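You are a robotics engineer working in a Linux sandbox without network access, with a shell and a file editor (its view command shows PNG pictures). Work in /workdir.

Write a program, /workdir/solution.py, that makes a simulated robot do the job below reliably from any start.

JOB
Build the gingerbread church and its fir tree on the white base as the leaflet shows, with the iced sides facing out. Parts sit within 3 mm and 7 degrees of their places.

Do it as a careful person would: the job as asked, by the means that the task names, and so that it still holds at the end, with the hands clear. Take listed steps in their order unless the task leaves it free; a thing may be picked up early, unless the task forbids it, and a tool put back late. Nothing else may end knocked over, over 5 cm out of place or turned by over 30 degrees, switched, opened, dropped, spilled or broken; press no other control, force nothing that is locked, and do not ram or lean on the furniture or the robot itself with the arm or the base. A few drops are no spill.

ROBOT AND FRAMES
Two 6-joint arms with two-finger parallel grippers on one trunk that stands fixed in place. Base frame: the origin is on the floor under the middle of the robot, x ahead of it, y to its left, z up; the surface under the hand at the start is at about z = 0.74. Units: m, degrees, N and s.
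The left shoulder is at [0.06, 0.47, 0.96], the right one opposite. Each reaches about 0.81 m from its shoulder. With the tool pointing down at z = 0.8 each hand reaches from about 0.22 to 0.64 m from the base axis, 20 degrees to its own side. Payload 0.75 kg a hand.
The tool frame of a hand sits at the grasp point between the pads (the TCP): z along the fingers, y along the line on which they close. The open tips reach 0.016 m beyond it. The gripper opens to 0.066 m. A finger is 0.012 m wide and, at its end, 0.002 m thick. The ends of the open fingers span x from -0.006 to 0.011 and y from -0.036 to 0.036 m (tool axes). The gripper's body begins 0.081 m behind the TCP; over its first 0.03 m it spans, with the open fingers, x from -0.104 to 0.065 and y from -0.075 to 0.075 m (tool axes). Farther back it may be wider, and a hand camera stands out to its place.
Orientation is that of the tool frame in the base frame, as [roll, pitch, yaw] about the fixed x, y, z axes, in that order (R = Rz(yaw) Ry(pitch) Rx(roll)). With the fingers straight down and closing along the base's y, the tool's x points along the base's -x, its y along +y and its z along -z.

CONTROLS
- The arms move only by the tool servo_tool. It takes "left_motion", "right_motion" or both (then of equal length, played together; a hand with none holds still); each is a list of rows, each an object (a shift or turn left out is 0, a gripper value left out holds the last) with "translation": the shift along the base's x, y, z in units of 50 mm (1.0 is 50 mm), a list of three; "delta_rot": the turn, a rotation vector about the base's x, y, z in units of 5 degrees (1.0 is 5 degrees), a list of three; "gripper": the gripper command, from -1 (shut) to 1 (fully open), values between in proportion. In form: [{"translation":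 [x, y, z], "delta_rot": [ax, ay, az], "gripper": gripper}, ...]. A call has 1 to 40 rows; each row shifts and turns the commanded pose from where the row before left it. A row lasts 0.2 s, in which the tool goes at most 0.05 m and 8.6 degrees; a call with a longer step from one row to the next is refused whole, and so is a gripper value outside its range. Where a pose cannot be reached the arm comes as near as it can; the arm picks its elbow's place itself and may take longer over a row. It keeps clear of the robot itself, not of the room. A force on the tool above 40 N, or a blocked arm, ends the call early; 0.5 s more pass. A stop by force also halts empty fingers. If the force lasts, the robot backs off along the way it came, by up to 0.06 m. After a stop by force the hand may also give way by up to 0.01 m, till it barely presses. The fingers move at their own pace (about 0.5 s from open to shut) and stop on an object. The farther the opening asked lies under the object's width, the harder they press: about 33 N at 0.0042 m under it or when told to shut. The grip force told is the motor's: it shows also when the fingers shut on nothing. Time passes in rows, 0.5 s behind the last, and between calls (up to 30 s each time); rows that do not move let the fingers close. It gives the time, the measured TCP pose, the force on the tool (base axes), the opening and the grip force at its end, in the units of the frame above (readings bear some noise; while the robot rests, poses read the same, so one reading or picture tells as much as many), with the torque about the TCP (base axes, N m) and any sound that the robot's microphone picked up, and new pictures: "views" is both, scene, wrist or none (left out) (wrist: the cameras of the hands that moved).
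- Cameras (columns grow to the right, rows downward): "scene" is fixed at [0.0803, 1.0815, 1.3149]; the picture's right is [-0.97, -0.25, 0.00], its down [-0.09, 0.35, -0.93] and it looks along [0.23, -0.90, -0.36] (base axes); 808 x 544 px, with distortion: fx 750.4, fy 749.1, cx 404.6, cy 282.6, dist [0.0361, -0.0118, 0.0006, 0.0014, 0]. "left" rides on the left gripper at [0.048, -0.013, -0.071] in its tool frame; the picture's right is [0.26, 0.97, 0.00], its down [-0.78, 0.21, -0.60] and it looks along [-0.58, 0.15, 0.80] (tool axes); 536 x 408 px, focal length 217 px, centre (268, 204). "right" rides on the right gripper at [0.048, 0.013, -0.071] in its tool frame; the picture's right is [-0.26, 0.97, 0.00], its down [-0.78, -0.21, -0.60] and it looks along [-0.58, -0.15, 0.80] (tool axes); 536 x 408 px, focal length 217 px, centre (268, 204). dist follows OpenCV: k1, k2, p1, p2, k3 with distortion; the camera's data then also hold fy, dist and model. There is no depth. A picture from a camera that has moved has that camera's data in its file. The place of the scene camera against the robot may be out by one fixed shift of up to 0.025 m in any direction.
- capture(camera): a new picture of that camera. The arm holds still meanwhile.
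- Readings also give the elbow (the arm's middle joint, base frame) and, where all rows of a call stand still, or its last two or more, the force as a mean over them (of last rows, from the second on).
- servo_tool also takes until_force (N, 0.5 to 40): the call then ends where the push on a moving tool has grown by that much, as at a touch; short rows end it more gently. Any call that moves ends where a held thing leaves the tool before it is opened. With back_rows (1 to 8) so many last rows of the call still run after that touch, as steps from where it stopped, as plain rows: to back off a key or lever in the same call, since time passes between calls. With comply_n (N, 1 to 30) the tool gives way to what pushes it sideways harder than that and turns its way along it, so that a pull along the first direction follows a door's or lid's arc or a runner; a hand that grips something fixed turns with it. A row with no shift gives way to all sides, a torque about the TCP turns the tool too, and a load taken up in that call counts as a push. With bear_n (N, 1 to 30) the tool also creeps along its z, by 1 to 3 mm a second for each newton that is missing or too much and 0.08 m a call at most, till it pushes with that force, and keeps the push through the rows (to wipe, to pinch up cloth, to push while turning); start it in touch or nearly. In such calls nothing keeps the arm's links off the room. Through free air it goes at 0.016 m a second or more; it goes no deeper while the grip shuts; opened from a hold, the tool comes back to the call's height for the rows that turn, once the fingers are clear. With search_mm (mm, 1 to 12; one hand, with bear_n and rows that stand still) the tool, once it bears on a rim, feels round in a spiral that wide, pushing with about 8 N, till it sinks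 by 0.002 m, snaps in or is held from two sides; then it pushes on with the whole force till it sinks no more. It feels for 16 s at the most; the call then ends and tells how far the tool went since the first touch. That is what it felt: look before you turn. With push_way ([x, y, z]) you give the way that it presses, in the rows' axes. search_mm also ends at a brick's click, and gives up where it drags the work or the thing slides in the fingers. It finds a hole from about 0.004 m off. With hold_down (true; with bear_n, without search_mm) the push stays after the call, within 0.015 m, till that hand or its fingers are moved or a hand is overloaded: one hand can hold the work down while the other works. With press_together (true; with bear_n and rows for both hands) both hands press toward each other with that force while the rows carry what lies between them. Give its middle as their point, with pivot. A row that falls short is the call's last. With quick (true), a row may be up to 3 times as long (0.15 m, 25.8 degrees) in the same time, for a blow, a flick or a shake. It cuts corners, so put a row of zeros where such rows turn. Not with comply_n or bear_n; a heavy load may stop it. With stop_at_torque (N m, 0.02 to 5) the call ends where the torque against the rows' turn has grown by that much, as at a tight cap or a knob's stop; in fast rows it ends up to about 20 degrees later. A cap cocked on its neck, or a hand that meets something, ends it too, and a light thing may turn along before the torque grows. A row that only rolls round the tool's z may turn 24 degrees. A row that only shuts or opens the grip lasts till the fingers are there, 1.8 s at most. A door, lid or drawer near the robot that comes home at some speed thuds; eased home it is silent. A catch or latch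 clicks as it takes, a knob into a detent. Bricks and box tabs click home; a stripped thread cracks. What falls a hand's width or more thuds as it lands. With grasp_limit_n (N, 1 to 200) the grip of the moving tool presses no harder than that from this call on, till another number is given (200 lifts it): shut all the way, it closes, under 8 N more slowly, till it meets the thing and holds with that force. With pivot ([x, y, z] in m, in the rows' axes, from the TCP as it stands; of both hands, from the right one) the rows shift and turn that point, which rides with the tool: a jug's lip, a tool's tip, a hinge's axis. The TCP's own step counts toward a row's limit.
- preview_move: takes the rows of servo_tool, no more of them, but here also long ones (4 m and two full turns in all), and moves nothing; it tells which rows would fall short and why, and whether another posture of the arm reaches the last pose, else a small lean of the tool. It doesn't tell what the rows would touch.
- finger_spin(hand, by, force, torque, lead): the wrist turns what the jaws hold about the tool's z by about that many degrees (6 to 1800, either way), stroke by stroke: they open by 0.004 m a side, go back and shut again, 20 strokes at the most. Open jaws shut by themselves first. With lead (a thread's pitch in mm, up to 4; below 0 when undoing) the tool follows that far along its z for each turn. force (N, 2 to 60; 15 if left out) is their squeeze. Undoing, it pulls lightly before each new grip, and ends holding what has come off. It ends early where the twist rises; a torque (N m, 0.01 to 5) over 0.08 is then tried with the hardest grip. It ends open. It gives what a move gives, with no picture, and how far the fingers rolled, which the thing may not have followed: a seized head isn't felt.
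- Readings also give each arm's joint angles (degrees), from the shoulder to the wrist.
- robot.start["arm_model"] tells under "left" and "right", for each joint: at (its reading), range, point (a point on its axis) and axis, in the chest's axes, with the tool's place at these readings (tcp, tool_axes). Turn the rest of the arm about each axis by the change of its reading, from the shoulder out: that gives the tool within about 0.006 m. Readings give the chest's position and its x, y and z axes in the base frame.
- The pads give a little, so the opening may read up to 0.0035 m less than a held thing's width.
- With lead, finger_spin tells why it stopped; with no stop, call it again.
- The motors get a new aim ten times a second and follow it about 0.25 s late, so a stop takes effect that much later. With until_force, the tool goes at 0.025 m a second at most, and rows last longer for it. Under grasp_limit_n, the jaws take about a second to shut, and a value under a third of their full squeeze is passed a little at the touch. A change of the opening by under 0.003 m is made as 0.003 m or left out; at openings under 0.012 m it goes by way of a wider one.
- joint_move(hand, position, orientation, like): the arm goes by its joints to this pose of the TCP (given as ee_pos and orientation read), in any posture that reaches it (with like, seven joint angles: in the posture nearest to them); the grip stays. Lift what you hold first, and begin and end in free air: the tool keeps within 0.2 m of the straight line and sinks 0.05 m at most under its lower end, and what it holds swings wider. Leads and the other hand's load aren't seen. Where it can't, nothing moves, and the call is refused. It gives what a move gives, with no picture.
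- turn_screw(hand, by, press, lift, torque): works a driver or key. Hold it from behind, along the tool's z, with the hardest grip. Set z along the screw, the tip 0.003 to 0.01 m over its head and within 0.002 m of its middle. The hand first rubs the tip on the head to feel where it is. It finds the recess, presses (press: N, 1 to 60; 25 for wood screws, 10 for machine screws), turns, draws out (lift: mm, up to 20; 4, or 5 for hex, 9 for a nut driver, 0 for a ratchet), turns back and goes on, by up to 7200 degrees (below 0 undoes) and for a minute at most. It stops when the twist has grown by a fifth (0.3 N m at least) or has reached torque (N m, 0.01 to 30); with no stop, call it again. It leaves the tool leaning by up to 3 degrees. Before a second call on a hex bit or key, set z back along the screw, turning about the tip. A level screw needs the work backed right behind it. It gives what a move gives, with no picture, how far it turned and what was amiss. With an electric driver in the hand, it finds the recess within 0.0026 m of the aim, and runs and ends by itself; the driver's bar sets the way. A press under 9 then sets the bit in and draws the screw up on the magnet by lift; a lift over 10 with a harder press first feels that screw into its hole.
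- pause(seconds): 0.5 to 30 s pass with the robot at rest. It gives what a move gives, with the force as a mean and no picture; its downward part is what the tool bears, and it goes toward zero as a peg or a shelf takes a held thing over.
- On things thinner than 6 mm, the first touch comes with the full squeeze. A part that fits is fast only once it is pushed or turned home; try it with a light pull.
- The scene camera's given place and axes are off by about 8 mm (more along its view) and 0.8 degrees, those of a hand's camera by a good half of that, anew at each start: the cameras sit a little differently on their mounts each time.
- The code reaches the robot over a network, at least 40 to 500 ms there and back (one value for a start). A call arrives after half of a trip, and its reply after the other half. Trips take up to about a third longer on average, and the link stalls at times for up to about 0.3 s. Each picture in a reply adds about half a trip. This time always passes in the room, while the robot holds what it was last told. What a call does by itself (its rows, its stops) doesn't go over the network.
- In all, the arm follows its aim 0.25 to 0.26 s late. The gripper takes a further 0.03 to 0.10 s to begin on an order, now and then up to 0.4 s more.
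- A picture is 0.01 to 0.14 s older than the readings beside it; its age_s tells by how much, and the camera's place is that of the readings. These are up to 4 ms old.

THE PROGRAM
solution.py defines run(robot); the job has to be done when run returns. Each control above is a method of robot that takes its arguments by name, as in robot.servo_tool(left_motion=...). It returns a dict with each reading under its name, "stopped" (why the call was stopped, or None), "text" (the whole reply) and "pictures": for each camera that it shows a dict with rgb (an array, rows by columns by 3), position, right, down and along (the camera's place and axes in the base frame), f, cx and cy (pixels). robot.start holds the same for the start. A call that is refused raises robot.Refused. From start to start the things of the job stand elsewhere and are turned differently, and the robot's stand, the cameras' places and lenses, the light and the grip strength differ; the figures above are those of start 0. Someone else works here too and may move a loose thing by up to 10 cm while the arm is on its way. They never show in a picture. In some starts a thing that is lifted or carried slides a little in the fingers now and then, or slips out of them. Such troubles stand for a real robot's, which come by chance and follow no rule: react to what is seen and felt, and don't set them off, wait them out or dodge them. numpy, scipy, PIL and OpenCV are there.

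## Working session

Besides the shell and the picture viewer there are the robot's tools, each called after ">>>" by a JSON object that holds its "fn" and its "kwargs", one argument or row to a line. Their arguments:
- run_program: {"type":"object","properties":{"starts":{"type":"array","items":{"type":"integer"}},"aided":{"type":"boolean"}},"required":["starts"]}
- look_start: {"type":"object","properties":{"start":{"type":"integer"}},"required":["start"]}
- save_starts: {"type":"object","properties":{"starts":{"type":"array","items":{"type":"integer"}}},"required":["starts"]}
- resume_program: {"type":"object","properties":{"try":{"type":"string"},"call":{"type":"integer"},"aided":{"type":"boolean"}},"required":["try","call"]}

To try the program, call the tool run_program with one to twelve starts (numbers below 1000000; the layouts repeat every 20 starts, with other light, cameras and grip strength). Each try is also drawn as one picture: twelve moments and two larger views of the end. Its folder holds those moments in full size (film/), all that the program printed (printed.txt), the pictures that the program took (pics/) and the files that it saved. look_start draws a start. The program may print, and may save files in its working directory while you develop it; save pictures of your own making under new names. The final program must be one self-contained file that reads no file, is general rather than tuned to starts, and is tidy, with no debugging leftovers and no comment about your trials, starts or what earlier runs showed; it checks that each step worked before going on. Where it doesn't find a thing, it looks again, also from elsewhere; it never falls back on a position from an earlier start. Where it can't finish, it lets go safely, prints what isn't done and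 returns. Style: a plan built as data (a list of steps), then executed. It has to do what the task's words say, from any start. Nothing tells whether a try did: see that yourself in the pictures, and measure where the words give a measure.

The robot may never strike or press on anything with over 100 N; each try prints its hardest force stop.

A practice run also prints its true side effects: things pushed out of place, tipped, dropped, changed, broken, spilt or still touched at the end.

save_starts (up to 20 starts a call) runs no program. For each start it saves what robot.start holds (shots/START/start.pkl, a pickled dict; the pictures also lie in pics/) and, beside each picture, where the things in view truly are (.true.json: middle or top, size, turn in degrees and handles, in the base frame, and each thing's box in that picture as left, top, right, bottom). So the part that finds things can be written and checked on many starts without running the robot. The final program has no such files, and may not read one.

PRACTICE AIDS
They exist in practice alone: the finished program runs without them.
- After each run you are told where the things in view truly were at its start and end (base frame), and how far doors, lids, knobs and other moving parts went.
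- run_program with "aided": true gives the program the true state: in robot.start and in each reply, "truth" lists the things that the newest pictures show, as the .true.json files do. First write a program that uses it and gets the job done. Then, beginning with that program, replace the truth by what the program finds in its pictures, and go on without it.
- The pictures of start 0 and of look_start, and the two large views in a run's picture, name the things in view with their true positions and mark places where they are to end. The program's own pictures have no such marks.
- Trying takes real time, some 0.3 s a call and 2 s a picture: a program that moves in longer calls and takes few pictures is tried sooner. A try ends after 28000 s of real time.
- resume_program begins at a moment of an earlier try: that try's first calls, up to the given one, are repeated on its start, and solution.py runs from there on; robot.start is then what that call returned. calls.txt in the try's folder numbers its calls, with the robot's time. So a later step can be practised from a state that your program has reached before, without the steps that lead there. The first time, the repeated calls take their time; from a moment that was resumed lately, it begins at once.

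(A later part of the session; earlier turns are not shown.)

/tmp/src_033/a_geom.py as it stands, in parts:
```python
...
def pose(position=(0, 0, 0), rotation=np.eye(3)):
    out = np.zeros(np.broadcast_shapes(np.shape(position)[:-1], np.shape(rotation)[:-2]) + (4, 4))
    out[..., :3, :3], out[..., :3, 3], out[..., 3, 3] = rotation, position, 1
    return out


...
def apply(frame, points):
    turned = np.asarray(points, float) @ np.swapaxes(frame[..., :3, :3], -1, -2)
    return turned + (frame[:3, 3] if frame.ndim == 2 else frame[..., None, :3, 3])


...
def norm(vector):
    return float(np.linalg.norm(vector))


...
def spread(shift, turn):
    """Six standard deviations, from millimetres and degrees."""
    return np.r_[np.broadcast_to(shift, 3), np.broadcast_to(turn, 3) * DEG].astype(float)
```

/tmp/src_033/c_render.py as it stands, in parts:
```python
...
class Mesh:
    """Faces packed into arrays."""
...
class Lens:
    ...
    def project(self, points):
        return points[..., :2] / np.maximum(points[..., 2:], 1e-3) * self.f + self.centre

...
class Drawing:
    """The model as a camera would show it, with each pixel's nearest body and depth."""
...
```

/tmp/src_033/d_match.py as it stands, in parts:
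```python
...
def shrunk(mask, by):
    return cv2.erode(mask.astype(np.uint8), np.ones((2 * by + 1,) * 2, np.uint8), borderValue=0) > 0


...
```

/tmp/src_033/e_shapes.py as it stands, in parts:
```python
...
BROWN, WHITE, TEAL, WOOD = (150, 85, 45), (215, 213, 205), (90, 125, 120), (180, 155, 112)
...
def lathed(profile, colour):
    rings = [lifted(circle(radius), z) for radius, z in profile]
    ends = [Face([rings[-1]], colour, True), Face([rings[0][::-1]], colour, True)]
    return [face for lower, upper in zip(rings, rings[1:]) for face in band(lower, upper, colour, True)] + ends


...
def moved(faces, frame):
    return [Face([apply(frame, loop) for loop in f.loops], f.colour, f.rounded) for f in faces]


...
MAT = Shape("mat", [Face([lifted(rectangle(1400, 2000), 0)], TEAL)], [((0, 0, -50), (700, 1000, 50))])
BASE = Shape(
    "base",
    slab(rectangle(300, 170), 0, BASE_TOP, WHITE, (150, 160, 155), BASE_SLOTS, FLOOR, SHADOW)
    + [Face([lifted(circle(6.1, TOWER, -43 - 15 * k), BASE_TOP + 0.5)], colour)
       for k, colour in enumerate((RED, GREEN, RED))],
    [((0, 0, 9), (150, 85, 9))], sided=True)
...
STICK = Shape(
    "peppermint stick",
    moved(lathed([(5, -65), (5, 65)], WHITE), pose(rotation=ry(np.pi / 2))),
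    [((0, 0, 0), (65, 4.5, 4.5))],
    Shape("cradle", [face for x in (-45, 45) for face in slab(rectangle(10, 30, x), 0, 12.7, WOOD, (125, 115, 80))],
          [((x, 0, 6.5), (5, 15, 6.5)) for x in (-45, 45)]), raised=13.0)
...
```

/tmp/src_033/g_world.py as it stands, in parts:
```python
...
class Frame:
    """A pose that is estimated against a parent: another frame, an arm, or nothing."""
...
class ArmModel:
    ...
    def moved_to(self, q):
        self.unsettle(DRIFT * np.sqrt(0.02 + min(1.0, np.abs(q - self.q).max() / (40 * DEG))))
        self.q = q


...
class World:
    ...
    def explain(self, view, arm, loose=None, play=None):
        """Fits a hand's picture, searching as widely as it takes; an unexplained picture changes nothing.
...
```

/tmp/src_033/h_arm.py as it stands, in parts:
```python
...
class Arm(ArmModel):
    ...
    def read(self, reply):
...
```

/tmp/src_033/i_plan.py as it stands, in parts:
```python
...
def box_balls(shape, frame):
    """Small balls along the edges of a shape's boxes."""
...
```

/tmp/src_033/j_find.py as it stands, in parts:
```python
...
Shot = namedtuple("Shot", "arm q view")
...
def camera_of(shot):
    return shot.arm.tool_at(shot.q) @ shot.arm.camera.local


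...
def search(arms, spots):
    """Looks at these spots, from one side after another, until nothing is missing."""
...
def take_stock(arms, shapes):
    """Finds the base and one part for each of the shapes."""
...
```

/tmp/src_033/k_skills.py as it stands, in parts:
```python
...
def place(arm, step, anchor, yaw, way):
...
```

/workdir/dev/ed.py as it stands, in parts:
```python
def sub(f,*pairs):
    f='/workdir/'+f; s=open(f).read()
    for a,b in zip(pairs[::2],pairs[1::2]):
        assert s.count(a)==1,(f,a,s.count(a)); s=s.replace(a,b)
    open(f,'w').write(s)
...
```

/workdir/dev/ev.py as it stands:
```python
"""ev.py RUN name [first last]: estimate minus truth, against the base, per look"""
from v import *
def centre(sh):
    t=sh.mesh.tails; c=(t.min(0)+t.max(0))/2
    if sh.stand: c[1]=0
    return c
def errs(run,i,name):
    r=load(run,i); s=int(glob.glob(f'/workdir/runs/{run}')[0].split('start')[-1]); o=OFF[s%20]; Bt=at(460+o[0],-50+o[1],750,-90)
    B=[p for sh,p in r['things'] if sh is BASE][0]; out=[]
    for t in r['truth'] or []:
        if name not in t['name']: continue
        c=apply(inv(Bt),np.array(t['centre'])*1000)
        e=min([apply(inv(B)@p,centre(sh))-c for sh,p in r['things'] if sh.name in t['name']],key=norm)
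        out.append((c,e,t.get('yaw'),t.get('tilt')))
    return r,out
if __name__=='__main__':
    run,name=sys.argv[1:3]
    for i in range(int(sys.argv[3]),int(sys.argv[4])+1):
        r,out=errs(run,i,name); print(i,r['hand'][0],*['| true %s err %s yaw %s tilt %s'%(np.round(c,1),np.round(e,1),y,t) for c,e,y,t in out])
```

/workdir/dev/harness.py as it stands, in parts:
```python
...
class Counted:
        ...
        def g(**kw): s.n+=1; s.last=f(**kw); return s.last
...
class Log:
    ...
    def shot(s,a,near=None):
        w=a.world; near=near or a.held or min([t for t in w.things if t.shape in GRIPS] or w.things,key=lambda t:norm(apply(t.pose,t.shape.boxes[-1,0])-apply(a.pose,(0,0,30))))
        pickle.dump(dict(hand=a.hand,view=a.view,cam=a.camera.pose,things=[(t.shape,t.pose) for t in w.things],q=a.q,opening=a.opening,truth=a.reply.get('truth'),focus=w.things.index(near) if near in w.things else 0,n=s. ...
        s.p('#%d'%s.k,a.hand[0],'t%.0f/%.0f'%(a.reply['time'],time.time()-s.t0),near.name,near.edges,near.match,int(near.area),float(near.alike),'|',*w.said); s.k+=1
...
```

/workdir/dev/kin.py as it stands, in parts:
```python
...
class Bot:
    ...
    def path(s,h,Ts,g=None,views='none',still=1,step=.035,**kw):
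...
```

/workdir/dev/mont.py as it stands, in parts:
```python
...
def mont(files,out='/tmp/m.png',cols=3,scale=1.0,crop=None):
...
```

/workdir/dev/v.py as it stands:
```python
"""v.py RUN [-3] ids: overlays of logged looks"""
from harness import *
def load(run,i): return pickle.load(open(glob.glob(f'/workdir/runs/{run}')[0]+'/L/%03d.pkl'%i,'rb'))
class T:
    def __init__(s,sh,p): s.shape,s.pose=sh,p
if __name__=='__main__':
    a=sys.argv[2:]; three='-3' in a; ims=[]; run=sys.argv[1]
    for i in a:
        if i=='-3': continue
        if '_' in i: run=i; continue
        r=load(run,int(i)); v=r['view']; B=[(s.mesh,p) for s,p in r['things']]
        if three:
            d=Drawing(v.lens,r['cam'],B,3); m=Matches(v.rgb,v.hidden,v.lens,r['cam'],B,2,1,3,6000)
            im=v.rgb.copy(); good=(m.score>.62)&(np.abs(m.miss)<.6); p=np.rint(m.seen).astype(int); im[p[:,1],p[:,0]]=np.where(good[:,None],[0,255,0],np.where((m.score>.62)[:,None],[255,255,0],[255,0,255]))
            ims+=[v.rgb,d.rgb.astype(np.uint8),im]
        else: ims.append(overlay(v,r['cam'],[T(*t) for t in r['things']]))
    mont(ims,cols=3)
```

```bash
cd /workdir; python dev/ev.py 034_start21 stick 103 116 2>&1 | head -14; python dev/v.py 034_start21 -3 110 114 117
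```

```text
103 r | true [ 332. -165.   13.] err [ 0.1 -0.3 -0.2] yaw -91.0 tilt 0
104 r | true [ 332. -165.   13.] err [-0.1 -0.7 -0.2] yaw -91.0 tilt 0
105 r | true [ 333. -165.   41.] err [-0.6 -0.8 -0.7] yaw -90.0 tilt 1
106 r | true [ 65.   0. 154.] err [ 2.2 -0.6 -1.6] yaw 90.0 tilt 1
107 r | true [ 58.   1. 134.] err [ 1.9 -0.6 -0.8] yaw 89.0 tilt 8
108 r | true [ 55.   0. 116.] err [2.5 0.  0.8] yaw 90.0 tilt 7
109 r | true [ 55.   0. 116.] err [0.4 0.3 0.5] yaw 90.0 tilt 7
110 r | true [ 55.   0. 116.] err [0.3 0.4 0.4] yaw 90.0 tilt 7
111 r | true [ 55.   0. 116.] err [0.1 0.6 0.6] yaw 90.0 tilt 7
112 r | true [ 55.   0. 116.] err [0.1 0.6 0.6] yaw 90.0 tilt 7
113 r | true [ 55.   0. 116.] err [0.  0.5 0.6] yaw 90.0 tilt 7
114 r | true [ 55.   0. 116.] err [0.  0.5 0.6] yaw 90.0 tilt 7
115 r | true [ 55.   0. 116.] err [ 9.7 -0.4 38.8] yaw 90.0 tilt 14
Traceback (most recent call last):
```

View /tmp/m.png

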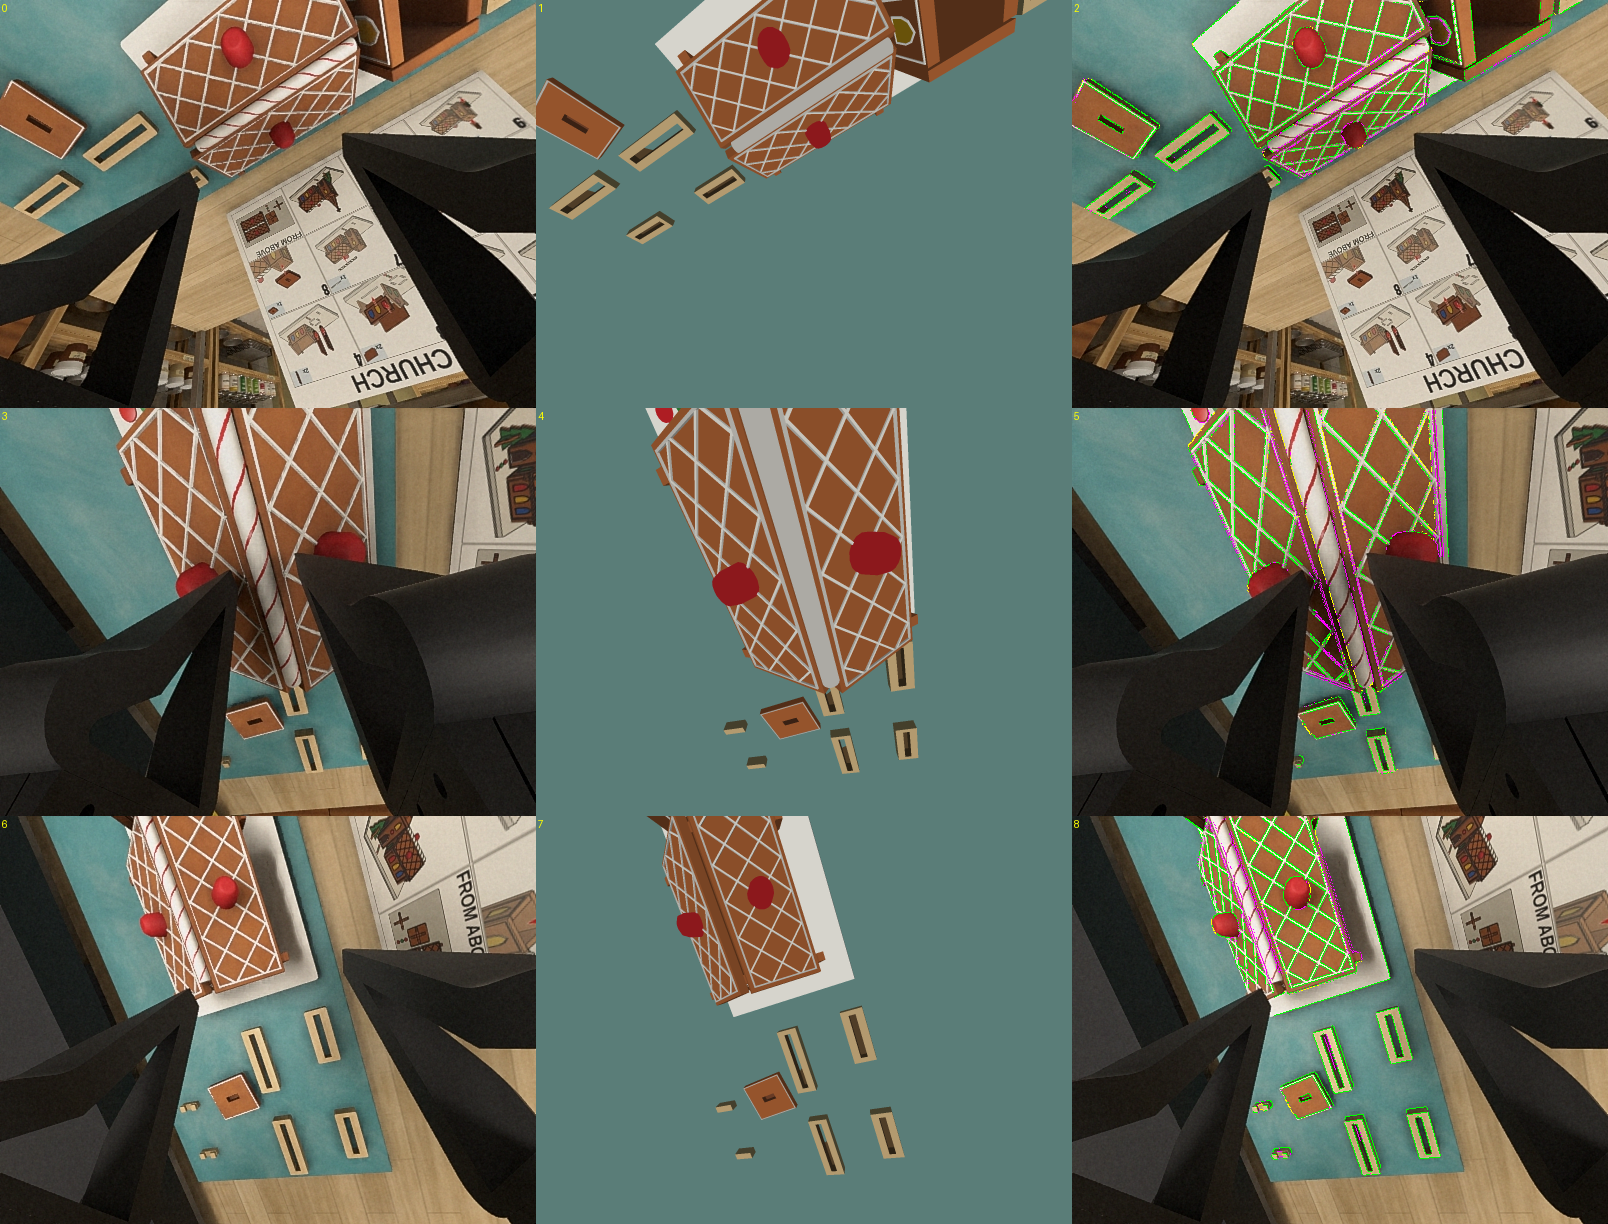

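```bash
cd /workdir && ls shots | tr '\n' ' '; python - <<'EOF'
import json,glob,collections
S=collections.defaultdict(lambda:collections.defaultdict(list))
for d in sorted(glob.glob('/workdir/shots/*'),key=lambda x:int(x.split('/')[-1])):
    for f in glob.glob(d+'/**/*.true.json',recursive=True):
        j=json.load(open(f)); j=j if isinstance(j,list) else j.get('things',j)
        for t in j:
            k=int(d.split('/')[-1])
            if k not in S[t['name']][str(t.get('size'))]: S[t['name']][str(t.get('size'))].append(k)
for n in S: print(n,dict(S[n]))
EOF
for d in runs/0{27,28,29,34}_*; do [ -f $d/out.txt ] && { echo -n "$d: "; awk '/STEP 10/,/STEP 11/' $d/out.txt | grep -E "shut" | awk '{printf "(%s %s %s) ",$3,$4,$5}'; awk '/STEP 10/,/STEP 11/' $d/out.txt | grep -E "#.*stick" | awk '{printf "%s ",$8}' | cut -c1-70; echo; }; done | grep -v '^$'
```

```text
0 1 10 11 12 13 14 15 16 17 18 19 2 23 3 33 4 45 46 5 52 6 7 8 9 gingerbread gable wall {'[0.132, 0.008, 0.104]': [0, 1, 2, 3, 4, 5, 6, 7, 8, 9, 10, 11, 12, 13, 14, 15, 16, 17, 18, 19, 23, 33, 45, 46, 52]}
gingerbread long wall {'[0.112, 0.008, 0.07]': [0, 1, 2, 3, 4, 5, 6, 7, 8, 9, 10, 11, 12, 13, 14, 15, 16, 17, 18, 19, 23, 33, 45, 46, 52]}
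gingerbread narrow tower wall {'[0.042, 0.008, 0.127]': [0, 1, 2, 3, 4, 5, 6, 7, 8, 9, 10, 11, 12, 13, 14, 15, 16, 17, 18, 19, 23, 33, 45, 46, 52]}
gingerbread wide tower wall {'[0.054, 0.008, 0.127]': [0, 1, 2, 3, 4, 5, 6, 7, 8, 9, 10, 11, 12, 13, 14, 15, 16, 17, 18, 19, 23, 33, 45, 46, 52]}
gingerbread spire foot {'[0.05, 0.008, 0.058]': [0, 1, 2, 3, 4, 5, 6, 7, 8, 9, 10, 11, 12, 13, 14, 15, 16, 17, 18, 19, 23, 33, 45, 46, 52]}
gingerbread spire top {'[0.05, 0.008, 0.109]': [0, 1, 2, 3, 4, 5, 6, 7, 8, 9, 10, 11, 12, 13, 14, 15, 16, 17, 18, 19, 23, 33, 45, 46, 52]}
gingerbread fir tree foot {'[0.058, 0.008, 0.055]': [0, 1, 2, 3, 4, 5, 6, 7, 8, 9, 10, 11, 12, 13, 14, 15, 16, 17, 18, 19, 23, 33, 45, 46, 52]}
gingerbread fir tree top {'[0.058, 0.008, 0.074]': [0, 1, 2, 3, 4, 5, 6, 7, 8, 9, 10, 11, 12, 13, 14, 15, 16, 17, 18, 19, 23, 33, 45, 46, 52]}
gingerbread roof {'[0.146, 0.066, 0.025]': [0, 1, 2, 3, 4, 5, 6, 7, 8, 9, 10, 11, 12, 13, 14, 15, 16, 17, 18, 19, 23, 33, 45, 46, 52]}
peppermint stick {'[0.13, 0.01, 0.01]': [0, 1, 2, 3, 4, 5, 6, 7, 8, 9, 10, 11, 12, 13, 14, 15, 16, 17, 18, 19, 23, 33, 45, 46, 52]}
gingerbread tower lid {'[0.058, 0.064, 0.015]': [0, 1, 2, 3, 4, 5, 6, 7, 8, 9, 10, 11, 12, 13, 14, 15, 16, 17, 18, 19, 23, 33, 45, 46, 52]}
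runs/027_start10: (1.75 9.50 3.00) (1.96 8.80 12.40) 0.65 0.59 0.44 0.61 0.73 0.60 0.65 0.77 
runs/027_start14: (1.75 9.20 5.60) 0.57 0.44 0.50 0.62 0.35 0.62 0.71 
runs/027_start15: (1.75 9.40 4.80) 0.67 0.51 0.65 0.65 0.58 0.65 0.65 0.78 
runs/027_start29: 
runs/029_start43: (1.75 8.10 17.90) 0.66 0.61 0.46 0.62 0.42 0.65 0.74 
runs/029_start49: (1.75 9.20 5.50) 0.70 0.56 0.61 0.47 0.49 0.41 0.05 0.71 
runs/029_start53: (1.75 9.50 2.00) (2.08 9.10 2.90) (2.30 9.10 3.50) 0.71 0.52 0.44 0.59 0.67 0.64 0.71 
runs/029_start72: (1.75 9.50 4.10) 0.62 0.45 0.76 0.60 0.60 0.64 0.80 
runs/034_start21: (1.75 8.60 17.10) (1.75 9.60 2.20) (2.06 14.30 0.90) (2.52 8.60 4.50) (1.75 10.90 4.70) 0.52 0.49 0.00 0.53 0.52 0.41 0.59 0.45 0.18 0.27 0.37 0.39 0.37 0.34 
runs/034_start24: 
runs/034_start26: (1.75 9.40 2.70) (1.99 8.60 12.30) 0.62 0.49 0.49 0.60 0.44 0.75 0.79 0.80 
runs/034_start28: (1.75 8.50 13.80) 0.60 0.51 0.54 0.40 0.45 0.48 0.75 0.78 0.76 
runs/034_start31: (1.75 9.40 4.50) 0.63 0.63 0.66 0.48 0.63 0.76 0.72 0.74 
runs/034_start35: (1.75 10.10 0.00) (2.27 9.00 6.60) 0.66 0.56 0.66 0.57 0.45 0.74 0.75 0.75 
runs/034_start36: (1.75 8.90 12.50) 0.48 0.50 0.51 0.58 0.26 0.69 0.73 0.73 
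runs/034_start39: (1.75 8.80 10.70) 0.65 0.54 0.61 0.64 0.46 0.79 0.81 0.81 
```

```bash
cd /workdir/dev && cat > t60.py <<'EOF'
from v import *
ims=[]
for run,i,(x,y) in (('034_start21',114,(190,30)),('034_start21',110,(200,40)),('033_start53',9,(190,30))):
    r=load(run,i); v=r['view']; B=[(s.mesh,p) for s,p in r['things']]; d=Drawing(v.lens,r['cam'],B,3)
    for im in (v.rgb,d.rgb.astype(np.uint8)): ims.append(cv2.resize(im[y:y+102,x:x+134],None,None,4,4,cv2.INTER_CUBIC))
mont(ims[::2]+ims[1::2],cols=3)
EOF
python t60.py; sed -n 1,124p ../src/c_render.py
```

```text
from a_geom import *  # DEV

# ---------------------------------------------------------------- drawing the model


class Face:
    """A flat patch of one colour; loops that run the other way round are holes. Rounded ones are not shaded."""

    def __init__(self, loops, colour, rounded=False):
        self.loops = [np.array(loop, float) for loop in loops]
        first = self.loops[0]
        normal = np.cross(first, np.roll(first, -1, 0)).sum(0)
        self.normal, self.colour, self.rounded = normal / norm(normal), colour, rounded


class Mesh:
    """Faces packed into arrays."""

    def __init__(self, faces):
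        self.faces = faces
        self.tails = np.vstack([loop for f in faces for loop in f.loops])
        self.heads = np.vstack([np.roll(loop, -1, 0) for f in faces for loop in f.loops])
        self.cuts = np.cumsum([0] + [sum(map(len, f.loops)) for f in faces])
        self.normals = np.array([f.normal for f in faces])
        self.colours = np.array([f.colour for f in faces], float)
        self.rounded = np.array([f.rounded for f in faces])


class Lens:
    def __init__(self, f, cx, cy, width, height):
        self.f, self.centre, self.width, self.height = f, np.array([cx, cy]), width, height

    def scaled(self, k):
        cx, cy = (self.centre + 0.5) * k - 0.5
        return Lens(self.f * k, cx, cy, int(self.width * k), int(self.height * k))

    def project(self, points):
        return points[..., :2] / np.maximum(points[..., 2:], 1e-3) * self.f + self.centre

    def rays(self, pixels):
        flat = (np.asarray(pixels, float) - self.centre) / self.f
        return np.concatenate([flat, np.ones_like(flat[..., :1])], -1)


NEAR = 4.0


def clip_near(loop):
    out = []
    for a, b in zip(loop, np.roll(loop, -1, 0)):
        if a[2] >= NEAR:
            out.append(a)
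        if (a[2] >= NEAR) != (b[2] >= NEAR):
            out.append(a + (b - a) * (NEAR - a[2]) / (b[2] - a[2]))
    return np.array(out).reshape(-1, 3)


def covered(tails, heads, left, top, width, height):
    """The pixel centres of a window that lie inside the given outline."""
    rows = np.arange(top, top + height)
    edge, row = np.nonzero((tails[:, 1:] <= rows) != (heads[:, 1:] <= rows))
    a, run = tails[edge], heads[edge] - tails[edge]
    x = a[:, 0] + (rows[row] - a[:, 1]) * run[:, 0] / run[:, 1]
    winding = np.zeros((height, width + 1), np.int8)
    column = np.clip(np.ceil(x) - left, 0, width).astype(int)
    np.add.at(winding, (row, column), np.sign(run[:, 1]).astype(np.int8))
    return np.cumsum(winding, 1, dtype=np.int8)[:, :width] != 0


def render(lens, camera, bodies):
    """Draws (mesh, pose) pairs: face numbers, 1 / depth, each face's colour and its body."""
    face_at = np.zeros((lens.height, lens.width), np.int16)
    nearness = np.zeros(face_at.shape, np.float32)
    colours, owners = [np.zeros(3)], [-1]
    limit = np.array([lens.width, lens.height])
    us = ((np.arange(lens.width) - lens.centre[0]) / lens.f).astype(np.float32)
    vs = ((np.arange(lens.height) - lens.centre[1]) / lens.f).astype(np.float32)[:, None]
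    for number, (mesh, place) in enumerate(bodies):
        local = inv(camera) @ place
        tails, normals = apply(local, mesh.tails), mesh.normals @ local[:3, :3].T
        starts = mesh.cuts[:-1]
        offsets = (normals * tails[starts]).sum(1)
        closest = np.minimum.reduceat(tails[:, 2], starts)
        farthest = np.maximum.reduceat(tails[:, 2], starts)
        flat_tails, flat_heads = lens.project(tails), lens.project(apply(local, mesh.heads))
        shade = np.where(mesh.rounded, 0.8, 0.55 + 0.45 * np.clip(mesh.normals @ place[2, :3], -0.4, 1))
        for i in np.nonzero((offsets < -1e-3) & (farthest > NEAR))[0]:
            if closest[i] < NEAR:
                loops = [lens.project(clip_near(apply(local, loop))) for loop in mesh.faces[i].loops]
                a, b = np.vstack(loops), np.vstack([np.roll(loop, -1, 0) for loop in loops])
            else:
                a, b = flat_tails[starts[i]:mesh.cuts[i + 1]], flat_heads[starts[i]:mesh.cuts[i + 1]]
            left, top = np.clip(np.ceil(a.min(0)), 0, limit).astype(int)
            right, bottom = np.clip(np.ceil(a.max(0)), 0, limit).astype(int)
            if right <= left or bottom <= top:
                continue
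            plane = (normals[i] / offsets[i]).astype(np.float32)
            near = (plane[0] * us[left:right] + plane[2]) + plane[1] * vs[top:bottom]
            window = nearness[top:bottom, left:right]
            shown = covered(a, b, left, top, right - left, bottom - top) & (near > window)
            np.copyto(window, near, where=shown)
            np.copyto(face_at[top:bottom, left:right], len(colours), where=shown)
            colours.append(mesh.colours[i] * shade[i])
            owners.append(number)
    return face_at, nearness, np.array(colours, np.float32), np.array(owners)


class Drawing:
    """The model as a camera would show it, with each pixel's nearest body and depth."""

    def __init__(self, lens, camera, bodies, fineness=2):
        face_at, nearness, colours, owners = render(lens.scaled(fineness), camera, bodies)
        packed = np.c_[np.clip(colours, 0, 255), 255 * (owners <= 0)].astype(np.uint8)
        packed[owners <= 0, :3] = self.ground = bodies[0][0].colours[0].astype(np.float32)
        large = packed.view(np.uint32)[:, 0][face_at].view(np.uint8).reshape(*face_at.shape, 4)
        small = cv2.resize(large, (lens.width, lens.height), interpolation=cv2.INTER_AREA).astype(np.float32)
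        self.rgb, self.bare = small[..., :3], small[..., 3:] / 255
        middle = (slice(fineness // 2, None, fineness),) * 2
        self.nearness = nearness[middle]
        self.owner = owners[face_at[middle]]

    def over(self, backdrop):
        """The drawing with this backdrop in place of the first body, the ground."""
        return self.rgb + self.bare * (backdrop - self.ground)
```

View /tmp/m.png

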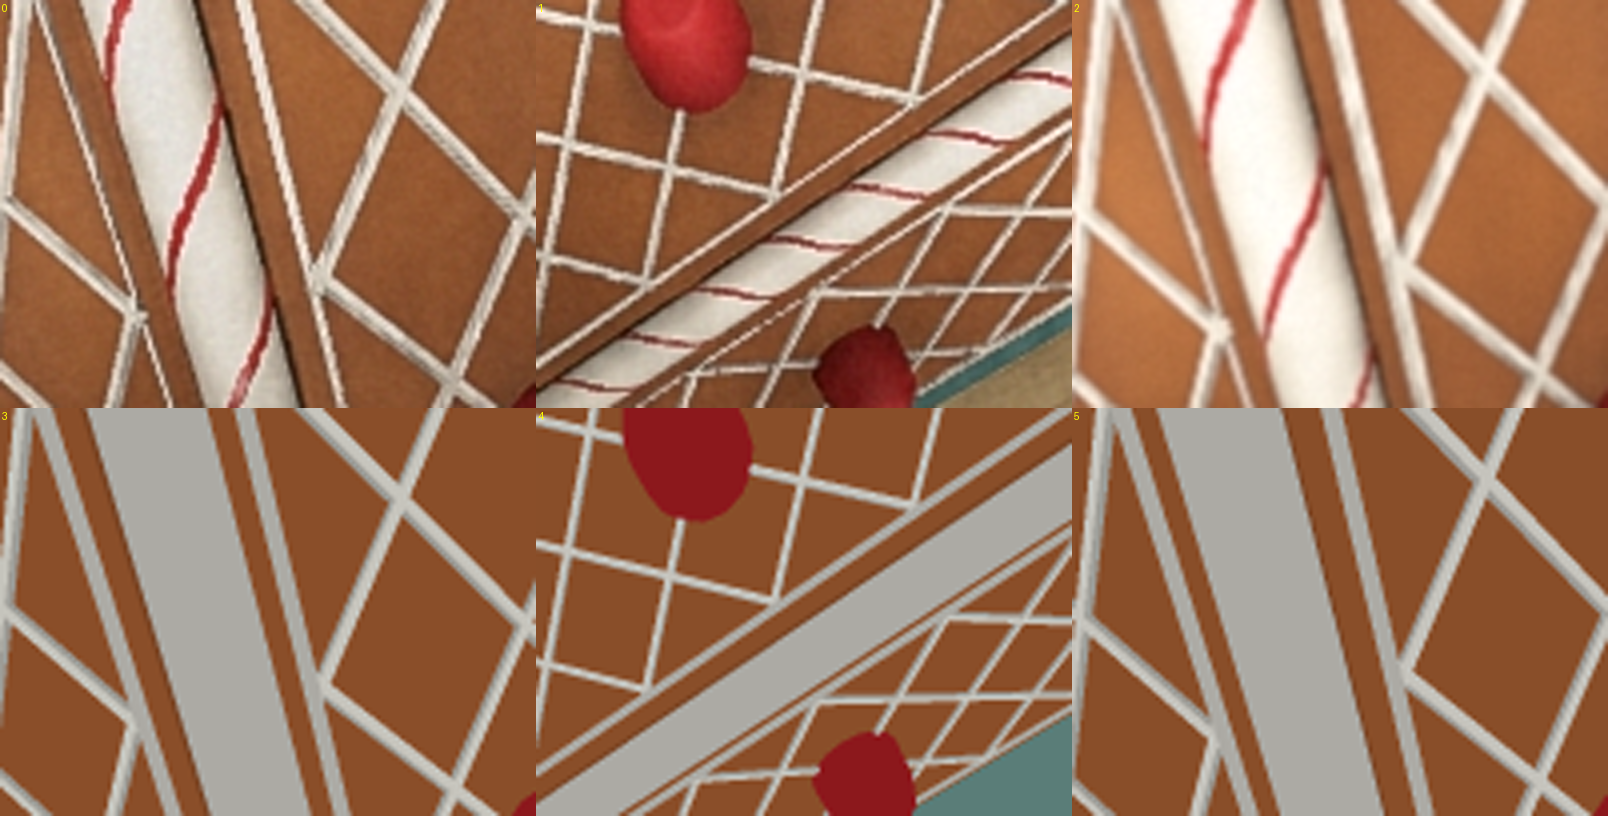

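```bash
cd /workdir && sed -n 60,100p src/e_shapes.py; cd dev; cat > t61.py <<'EOF'
from v import *
import re
def variant(r,shade):
    F=moved(lathed([(r,-65),(r,65)],WHITE),pose(rotation=ry(np.pi/2)))
    if shade:
        for f in F: f.rounded=False
    return Mesh(F)
V=[(5,0),(4.8,0),(4.6,0),(5,1),(4.85,1)]; M=[variant(*v) for v in V]; print(V); ALL=[]
for d in sorted(glob.glob('/workdir/runs/0[23][794]_*')):
    run=d.split('/')[-1]
    if not os.path.exists(d+'/out.txt') or int(run[:3])<27: continue
    ids=[int(m) for m in re.findall(r'#(\d+) \w t\S+ peppermint',open(d+'/out.txt').read().split('STEP 10')[-1].split('STEP 11')[0])][:8]
    if 'STEP 10' not in open(d+'/out.txt').read(): continue
    rows=[]
    for i in (ids[0],ids[1],ids[3],ids[-1]):
        r=load(run,i); row=[]
        for m in M:
            w=World()
            for sh,p in r['things']:
                if sh is STICK or sh in(MAT,BASE) or norm(p[:3,3]-r['cam'][:3,3])<260:
                    t=w.add(sh,None,p,spread(1,1) if sh is STICK else spread(.1,.02))
                    if sh is STICK: s=t; t.mesh=m
            c=Frame(w,None,r['cam'],spread(.3,.1)); w.fit(r['view'],c,CLOSE[1:]); row.append(s.match)
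        rows.append(row)
    print(run,*[np.round(x,2) for x in rows],flush=True); ALL.append(rows)
print(np.mean(ALL,0).round(2),np.min(ALL,0).round(2))
EOF
timeout 570 python t61.py
```

```text
def lathed(profile, colour):
    rings = [lifted(circle(radius), z) for radius, z in profile]
    ends = [Face([rings[-1]], colour, True), Face([rings[0][::-1]], colour, True)]
    return [face for lower, upper in zip(rings, rings[1:]) for face in band(lower, upper, colour, True)] + ends


def piping(loop, z, height):
    """A line of white icing along a loop."""
    outer, inner = inset(loop, -0.65), inset(loop, 0.65)[::-1]
    sides = [band(lifted(edge, z), lifted(edge, z + height), WHITE) for edge in (outer, inner)]
    return [Face([lifted(outer, z + height), lifted(inner, z + height)], WHITE, True), *sides[0], *sides[1]]


def moved(faces, frame):
    return [Face([apply(frame, loop) for loop in f.loops], f.colour, f.rounded) for f in faces]


def plate(outline, border=None, windows=(), green_above=None, both_sides=False):
    half = THICK / 2
    lines = ([] if border is None else [border]) + [loop for loop, _ in windows]
    patches = windows if green_above is None else [(inset(outline[outline[:, 1] >= green_above], 0.8), FIR)]
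    icing = [face for loop in lines for face in piping(loop, half, 0.25 if both_sides else 0.7)]
    icing += [Face([lifted(loop, half + 0.3)], colour) for loop, colour in patches]
    if both_sides:
        icing += moved(icing, pose(rotation=ry(np.pi)))
    return moved(slab(outline, -half, half, BROWN) + icing, pose(rotation=rx(np.pi / 2)))


def wall(width, height, tab, *windows):
    border = mirrored((width / 2 - 2.9, 15.5), (width / 2 - 2.9, height - 2.5))
    return plate(tabbed(tab, (width / 2, height)), border, windows)


def lattice(z):
    """The roof's border and its crossing lines of icing."""
    faces = piping(rectangle(138, 58), z, 1.1)
    for middle, slope in product(np.arange(-84, 85, 28), (-1, 1)):
        low, high = np.clip([middle - 29, middle + 29], -69, 69)
        bead = slab(rectangle((high - low) * np.sqrt(2), 1.3), 0, 1.1, WHITE)
[(5, 0), (4.8, 0), (4.6, 0), (5, 1), (4.85, 1)]
027_start10 [0.67 0.69 0.66 0.69 0.68] [0.6  0.5  0.26 0.46 0.33] [0.35 0.62 0.52 0.4  0.43] [0.74 0.71 0.34 0.74 0.64]
027_start14 [0.57 0.66 0.64 0.59 0.63] [0.44 0.43 0.33 0.37 0.32] [0.38 0.6  0.49 0.39 0.45] [0.7  0.69 0.35 0.66 0.58]
027_start15 [0.67 0.68 0.66 0.68 0.66] [0.58 0.5  0.34 0.45 0.38] [0.65 0.61 0.47 0.56 0.49] [0.77 0.76 0.38 0.76 0.7 ]
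029_start43 [0.72 0.75 0.74 0.75 0.73] [0.64 0.62 0.41 0.56 0.51] [0.45 0.61 0.56 0.59 0.61] [0.75 0.78 0.71 0.79 0.77]
029_start49 [0.7  0.72 0.7  0.67 0.69] [0.57 0.6  0.43 0.47 0.44] [0.4  0.43 0.35 0.38 0.37] [0.71 0.68 0.38 0.69 0.57]
029_start53 [0.71 0.71 0.64 0.69 0.66] [0.53 0.49 0.39 0.43 0.35] [0.4  0.65 0.66 0.44 0.57] [0.56 0.77 0.77 0.76 0.78]
029_start72 [0.71 0.75 0.71 0.74 0.73] [0.55 0.56 0.44 0.51 0.46] [0.53 0.48 0.39 0.51 0.45] [0.8  0.79 0.71 0.79 0.78]
034_start21 [0.54 0.64 0.59 0.57 0.6 ] [0.51 0.5  0.37 0.41 0.35] [0.56 0.62 0.61 0.56 0.59] [0.44 0.45 0.35 0.32 0.31]
034_start26 [0.65 0.7  0.66 0.64 0.65] [0.52 0.56 0.41 0.41 0.42] [0.21 0.61 0.62 0.23 0.4 ] [0.81 0.83 0.82 0.8  0.79]
034_start28 [0.59 0.69 0.65 0.68 0.65] [0.58 0.57 0.44 0.49 0.44] [0.21 0.42 0.41 0.4  0.39] [0.76 0.77 0.61 0.75 0.75]
034_start31 [0.69 0.72 0.71 0.67 0.7 ] [0.62 0.66 0.51 0.53 0.48] [0.52 0.5  0.32 0.44 0.41] [0.72 0.76 0.65 0.75 0.75]
034_start35 [0.7  0.75 0.68 0.72 0.72] [0.6  0.61 0.48 0.59 0.54] [0.5  0.53 0.44 0.43 0.35] [0.74 0.74 0.62 0.75 0.71]
034_start36 [0.51 0.62 0.59 0.57 0.63] [0.49 0.51 0.41 0.44 0.4 ] [0.25 0.62 0.58 0.46 0.57] [0.72 0.75 0.61 0.74 0.74]
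034_start39 [0.72 0.74 0.72 0.73 0.72] [0.57 0.59 0.36 0.58 0.5 ] [0.53 0.62 0.58 0.59 0.61] [0.81 0.77 0.63 0.81 0.78]
[[0.65 0.7  0.67 0.67 0.68]
 [0.56 0.55 0.4  0.48 0.42]
 [0.42 0.57 0.5  0.45 0.48]
 [0.72 0.73 0.57 0.72 0.69]] [[0.51 0.62 0.59 0.57 0.6 ]
 [0.44 0.43 0.26 0.37 0.32]
 [0.21 0.42 0.32 0.23 0.35]
 [0.44 0.45 0.34 0.32 0.31]]
```

```bash
cd /workdir && python - <<'EOF'
import glob,re,collections,os
S=collections.defaultdict(list)
for d in sorted(glob.glob('/workdir/runs/0[23][794]_*')):
    run=d.split('/')[-1]
    if not os.path.exists(d+'/out.txt') or int(run[:3])<27: continue
    L=open(d+'/out.txt').read().split('\n')
    for k,l in enumerate(L):
        if ' grasp ' in l:
            m=re.search(r'#(\d+) \w t\S+ ([a-z ]+) (\d+) ([\d.]+) (\d+) ([\d.]+)',L[k-2])
            if m: S[m[2]].append((float(m[4]),run[-2:]))
for n in S: print(n,len(S[n]),sorted(S[n])[:6])
EOF
```

```text
gable wall 34 [(0.59, '10'), (0.6, '14'), (0.61, '36'), (0.61, '49'), (0.63, '72'), (0.67, '15')]
long wall 35 [(0.43, '29'), (0.55, '14'), (0.58, '29'), (0.59, '36'), (0.61, '21'), (0.65, '24')]
narrow tower wall 33 [(0.5, '24'), (0.62, '36'), (0.64, '31'), (0.67, '36'), (0.68, '21'), (0.68, '26')]
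wide tower wall 30 [(0.53, '15'), (0.59, '43'), (0.62, '36'), (0.65, '10'), (0.65, '35'), (0.65, '49')]
roof 31 [(0.68, '21'), (0.69, '26'), (0.71, '36'), (0.74, '31'), (0.77, '14'), (0.8, '36')]
peppermint stick 17 [(0.34, '21'), (0.48, '36'), (0.52, '21'), (0.53, '21'), (0.57, '14'), (0.6, '28')]
tower lid 17 [(0.64, '26'), (0.68, '31'), (0.69, '14'), (0.7, '72'), (0.72, '31'), (0.74, '26')]
fir tree foot 13 [(0.42, '36'), (0.44, '49'), (0.52, '39'), (0.53, '31'), (0.54, '15'), (0.57, '26')]
spire foot 15 [(0.28, '36'), (0.42, '35'), (0.52, '14'), (0.52, '31'), (0.52, '72'), (0.55, '10')]
fir tree top 16 [(0.58, '15'), (0.68, '35'), (0.72, '15'), (0.74, '36'), (0.83, '35'), (0.86, '10')]
spire top 12 [(0.46, '36'), (0.59, '10'), (0.62, '35'), (0.65, '72'), (0.69, '49'), (0.7, '39')]
```

```bash
cd /workdir && cat > /tmp/e.py <<'EOF'
import sys; sys.path.insert(0,'/workdir/dev')
from ed import *
sub('src/e_shapes.py','lathed([(5, -65), (5, 65)], WHITE)','lathed([(4.8, -65), (4.8, 65)], WHITE)')
EOF
python /tmp/e.py; cd dev; cat > t62.py <<'EOF'
"""t62.py [-v] RUN..: replay the survey only"""
from v import *
import j_find,g_world
np.set_printoptions(precision=1,suppress=True)
class RA(ArmModel):
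    def look(s): s.take(); s.study()
    def take(s):
        r=s.todo.pop(0); s.moved_to(r['q']); s.view,s.opening=r['view'],r['opening']
    def study(s): s.world.explain(s.view,s)
def whole(shape,place,shot):
    p=shot.view.lens.project(apply(inv(camera_of(shot)),box_balls(shape,place)[:,:3])); m=shrunk(~shot.view.hidden,1)
    u,v=np.clip(p,0,np.array(m.shape[::-1])-1).astype(int).T; return m[v,u].mean()
sg=j_find.sighting
def sg2(g,shots,*a):
    s=sg(g,shots,*a)
    if '-v' in sys.argv and g.place[1,3]>390: print('     ',g.thing.name,g.place[:2,3],int(np.arctan2(g.place[1,0],g.place[0,0])/DEG),'->',s.guess.place[:2,3],int(s.merit),round(s.share,2))
    return s
j_find.sighting=sg2
bs=j_find.best_sighting
def bs2(G,shots,*a):
    s=bs(G,shots,*a); g=s.guess
    if s.share>.4 and g.thing.shape is not BASE: print('  ',g.thing.name,g.place[:2,3],int(s.merit),round(s.share,2),int(s.lead),'whole %.2f'%max(whole(g.thing.shape,g.place,x) for x in shots),flush=True)
    return s
j_find.best_sighting=bs2
def replay(run):
    d='/workdir/runs/'+run; n=len([l for l in open(d+'/out.txt').read().split('STEP')[0].split('\n') if '#' in l]); R=[load(run,i) for i in range(n)]
    w=World(); A={h:RA(w,h) for h in SIDE}
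    for h,a in A.items():
        a.todo=list({r['n']:r for r in R[::-1] if r['hand']==h}.values())[::-1]; a.todo=[r for k,r in enumerate(a.todo) if k<2 or np.abs(r['q']-a.todo[k-1]['q']).max()>DEG]
        a.q,a.view,a.opening=(a.todo[0][k] for k in ('q','view','opening'))
    def glance(a,*x):
        if not a.todo or (x[1]==(-0.3,0,1) and int(run[:3])<28): return []
        a.look(); return [Shot(a,a.q,a.view)]
    j_find.glance=glance; print(run); take_stock(list(A.values()),[s.shape for s in PLAN]); print('missing',[t.name for t in w.missing])
for run in sys.argv[1:]:
    if '_start' in run: replay(run)
EOF
timeout 500 python t62.py -v 034_start24
```

```text
034_start24
   roof [295.5 140.5] 2672 0.9 2672 whole 1.00
   roof [296.7 -49.7] 3266 0.84 3266 whole 1.00
   peppermint stick [ 293.8 -279.3] 382 0.8 382 whole 1.00
   fir tree foot [309.7 309.8] 706 0.91 706 whole 1.00
      gable wall [310. 410.] 90 -> [309.1 407.2] -473 0.0
      gable wall [310. 410.] -89 -> [309.2 407.2] -458 0.0
      long wall [310. 415.] 90 -> [308.8 419.6] 74 0.4
      long wall [310. 415.] -89 -> [308.5 419.6] 0 0.35
      narrow tower wall [310.  392.5] 90 -> [309.  392.3] -442 0.0
      narrow tower wall [310.  392.5] -89 -> [309.3 392.1] -398 0.0
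      wide tower wall [310. 400.] 90 -> [309.1 398.5] -463 0.0
      wide tower wall [310. 400.] -89 -> [309.4 398.8] -452 0.0
      spire foot [310.  392.5] 90 -> [308.3 390.6] -69 0.27
      fir tree top [310. 410.] 90 -> [309.  409.1] 635 0.9
      spire top [310.  407.5] 90 -> [307.9 405. ] 288 0.59
      fir tree top [309.  409.1] -89 -> [308.7 408.9] 633 0.9
   fir tree top [309.  409.1] 635 0.9 346 whole 1.00
   spire foot [419.8 271.5] 395 0.86 395 whole 1.00
   tower lid [ 377.3 -313.3] 778 0.9 552 whole 1.00
   spire top [419.  346.2] 494 0.89 494 whole 1.00
      narrow tower wall [520.  442.5] 90 -> [521.8 442.3] 192 0.71
      narrow tower wall [520.  442.5] -89 -> [522.  442.4] 612 0.92
      wide tower wall [520.  442.5] 90 -> [523.5 447.9] 177 0.67
      wide tower wall [520.  442.5] -89 -> [524.4 448.1] 424 0.73
      narrow tower wall [521.3 442.3] 90 -> [522.5 442.3] 194 0.72
   narrow tower wall [522.  442.4] 612 0.92 188 whole 1.00
   wide tower wall [524.4 267. ] 1066 0.89 782 whole 1.00
   narrow tower wall [524.  356.8] 1112 0.89 837 whole 1.00
   long wall [ 437.7 -183.9] 1519 0.87 1162 whole 1.00
      gable wall [427.5 435. ] 60 -> [425.2 436.6] -367 0.04
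      gable wall [427.5 435. ] -119 -> [420.2 436.2] -350 0.15
      wide tower wall [427.5 417.5] 0 -> [428.4 416.3] -290 0.1
      wide tower wall [427.5 417.5] -179 -> [429.2 416.1] -154 0.14
      wide tower wall [429.2 416.8] 1 -> [429.7 416.1] -297 0.09
      gable wall [427.5 435. ] 60 -> [425.2 436.6] -367 0.04
      gable wall [427.5 435. ] -119 -> [420.2 436.2] -350 0.15
      long wall [427.5 445. ] 66 -> [427.2 445.7] -393 0.04
      long wall [427.5 445. ] -113 -> [427.5 445.1] -487 0.03
      wide tower wall [417.5 425. ] 90 -> [419.3 426.2] 194 0.59
      wide tower wall [417.5 425. ] -89 -> [419.  425.9] 699 0.86
      wide tower wall [418.3 425.9] 90 -> [419.4 426.8] 193 0.59
   wide tower wall [419.  425.9] 699 0.86 504 whole 1.00
   long wall [ 439.1 -322.1] 1168 0.81 945 whole 1.00
   gable wall [ 527.4 -168.2] 1702 0.95 1364 whole 1.00
   gable wall [ 526.8 -313.2] 1067 0.94 845 whole 1.00
missing []
```

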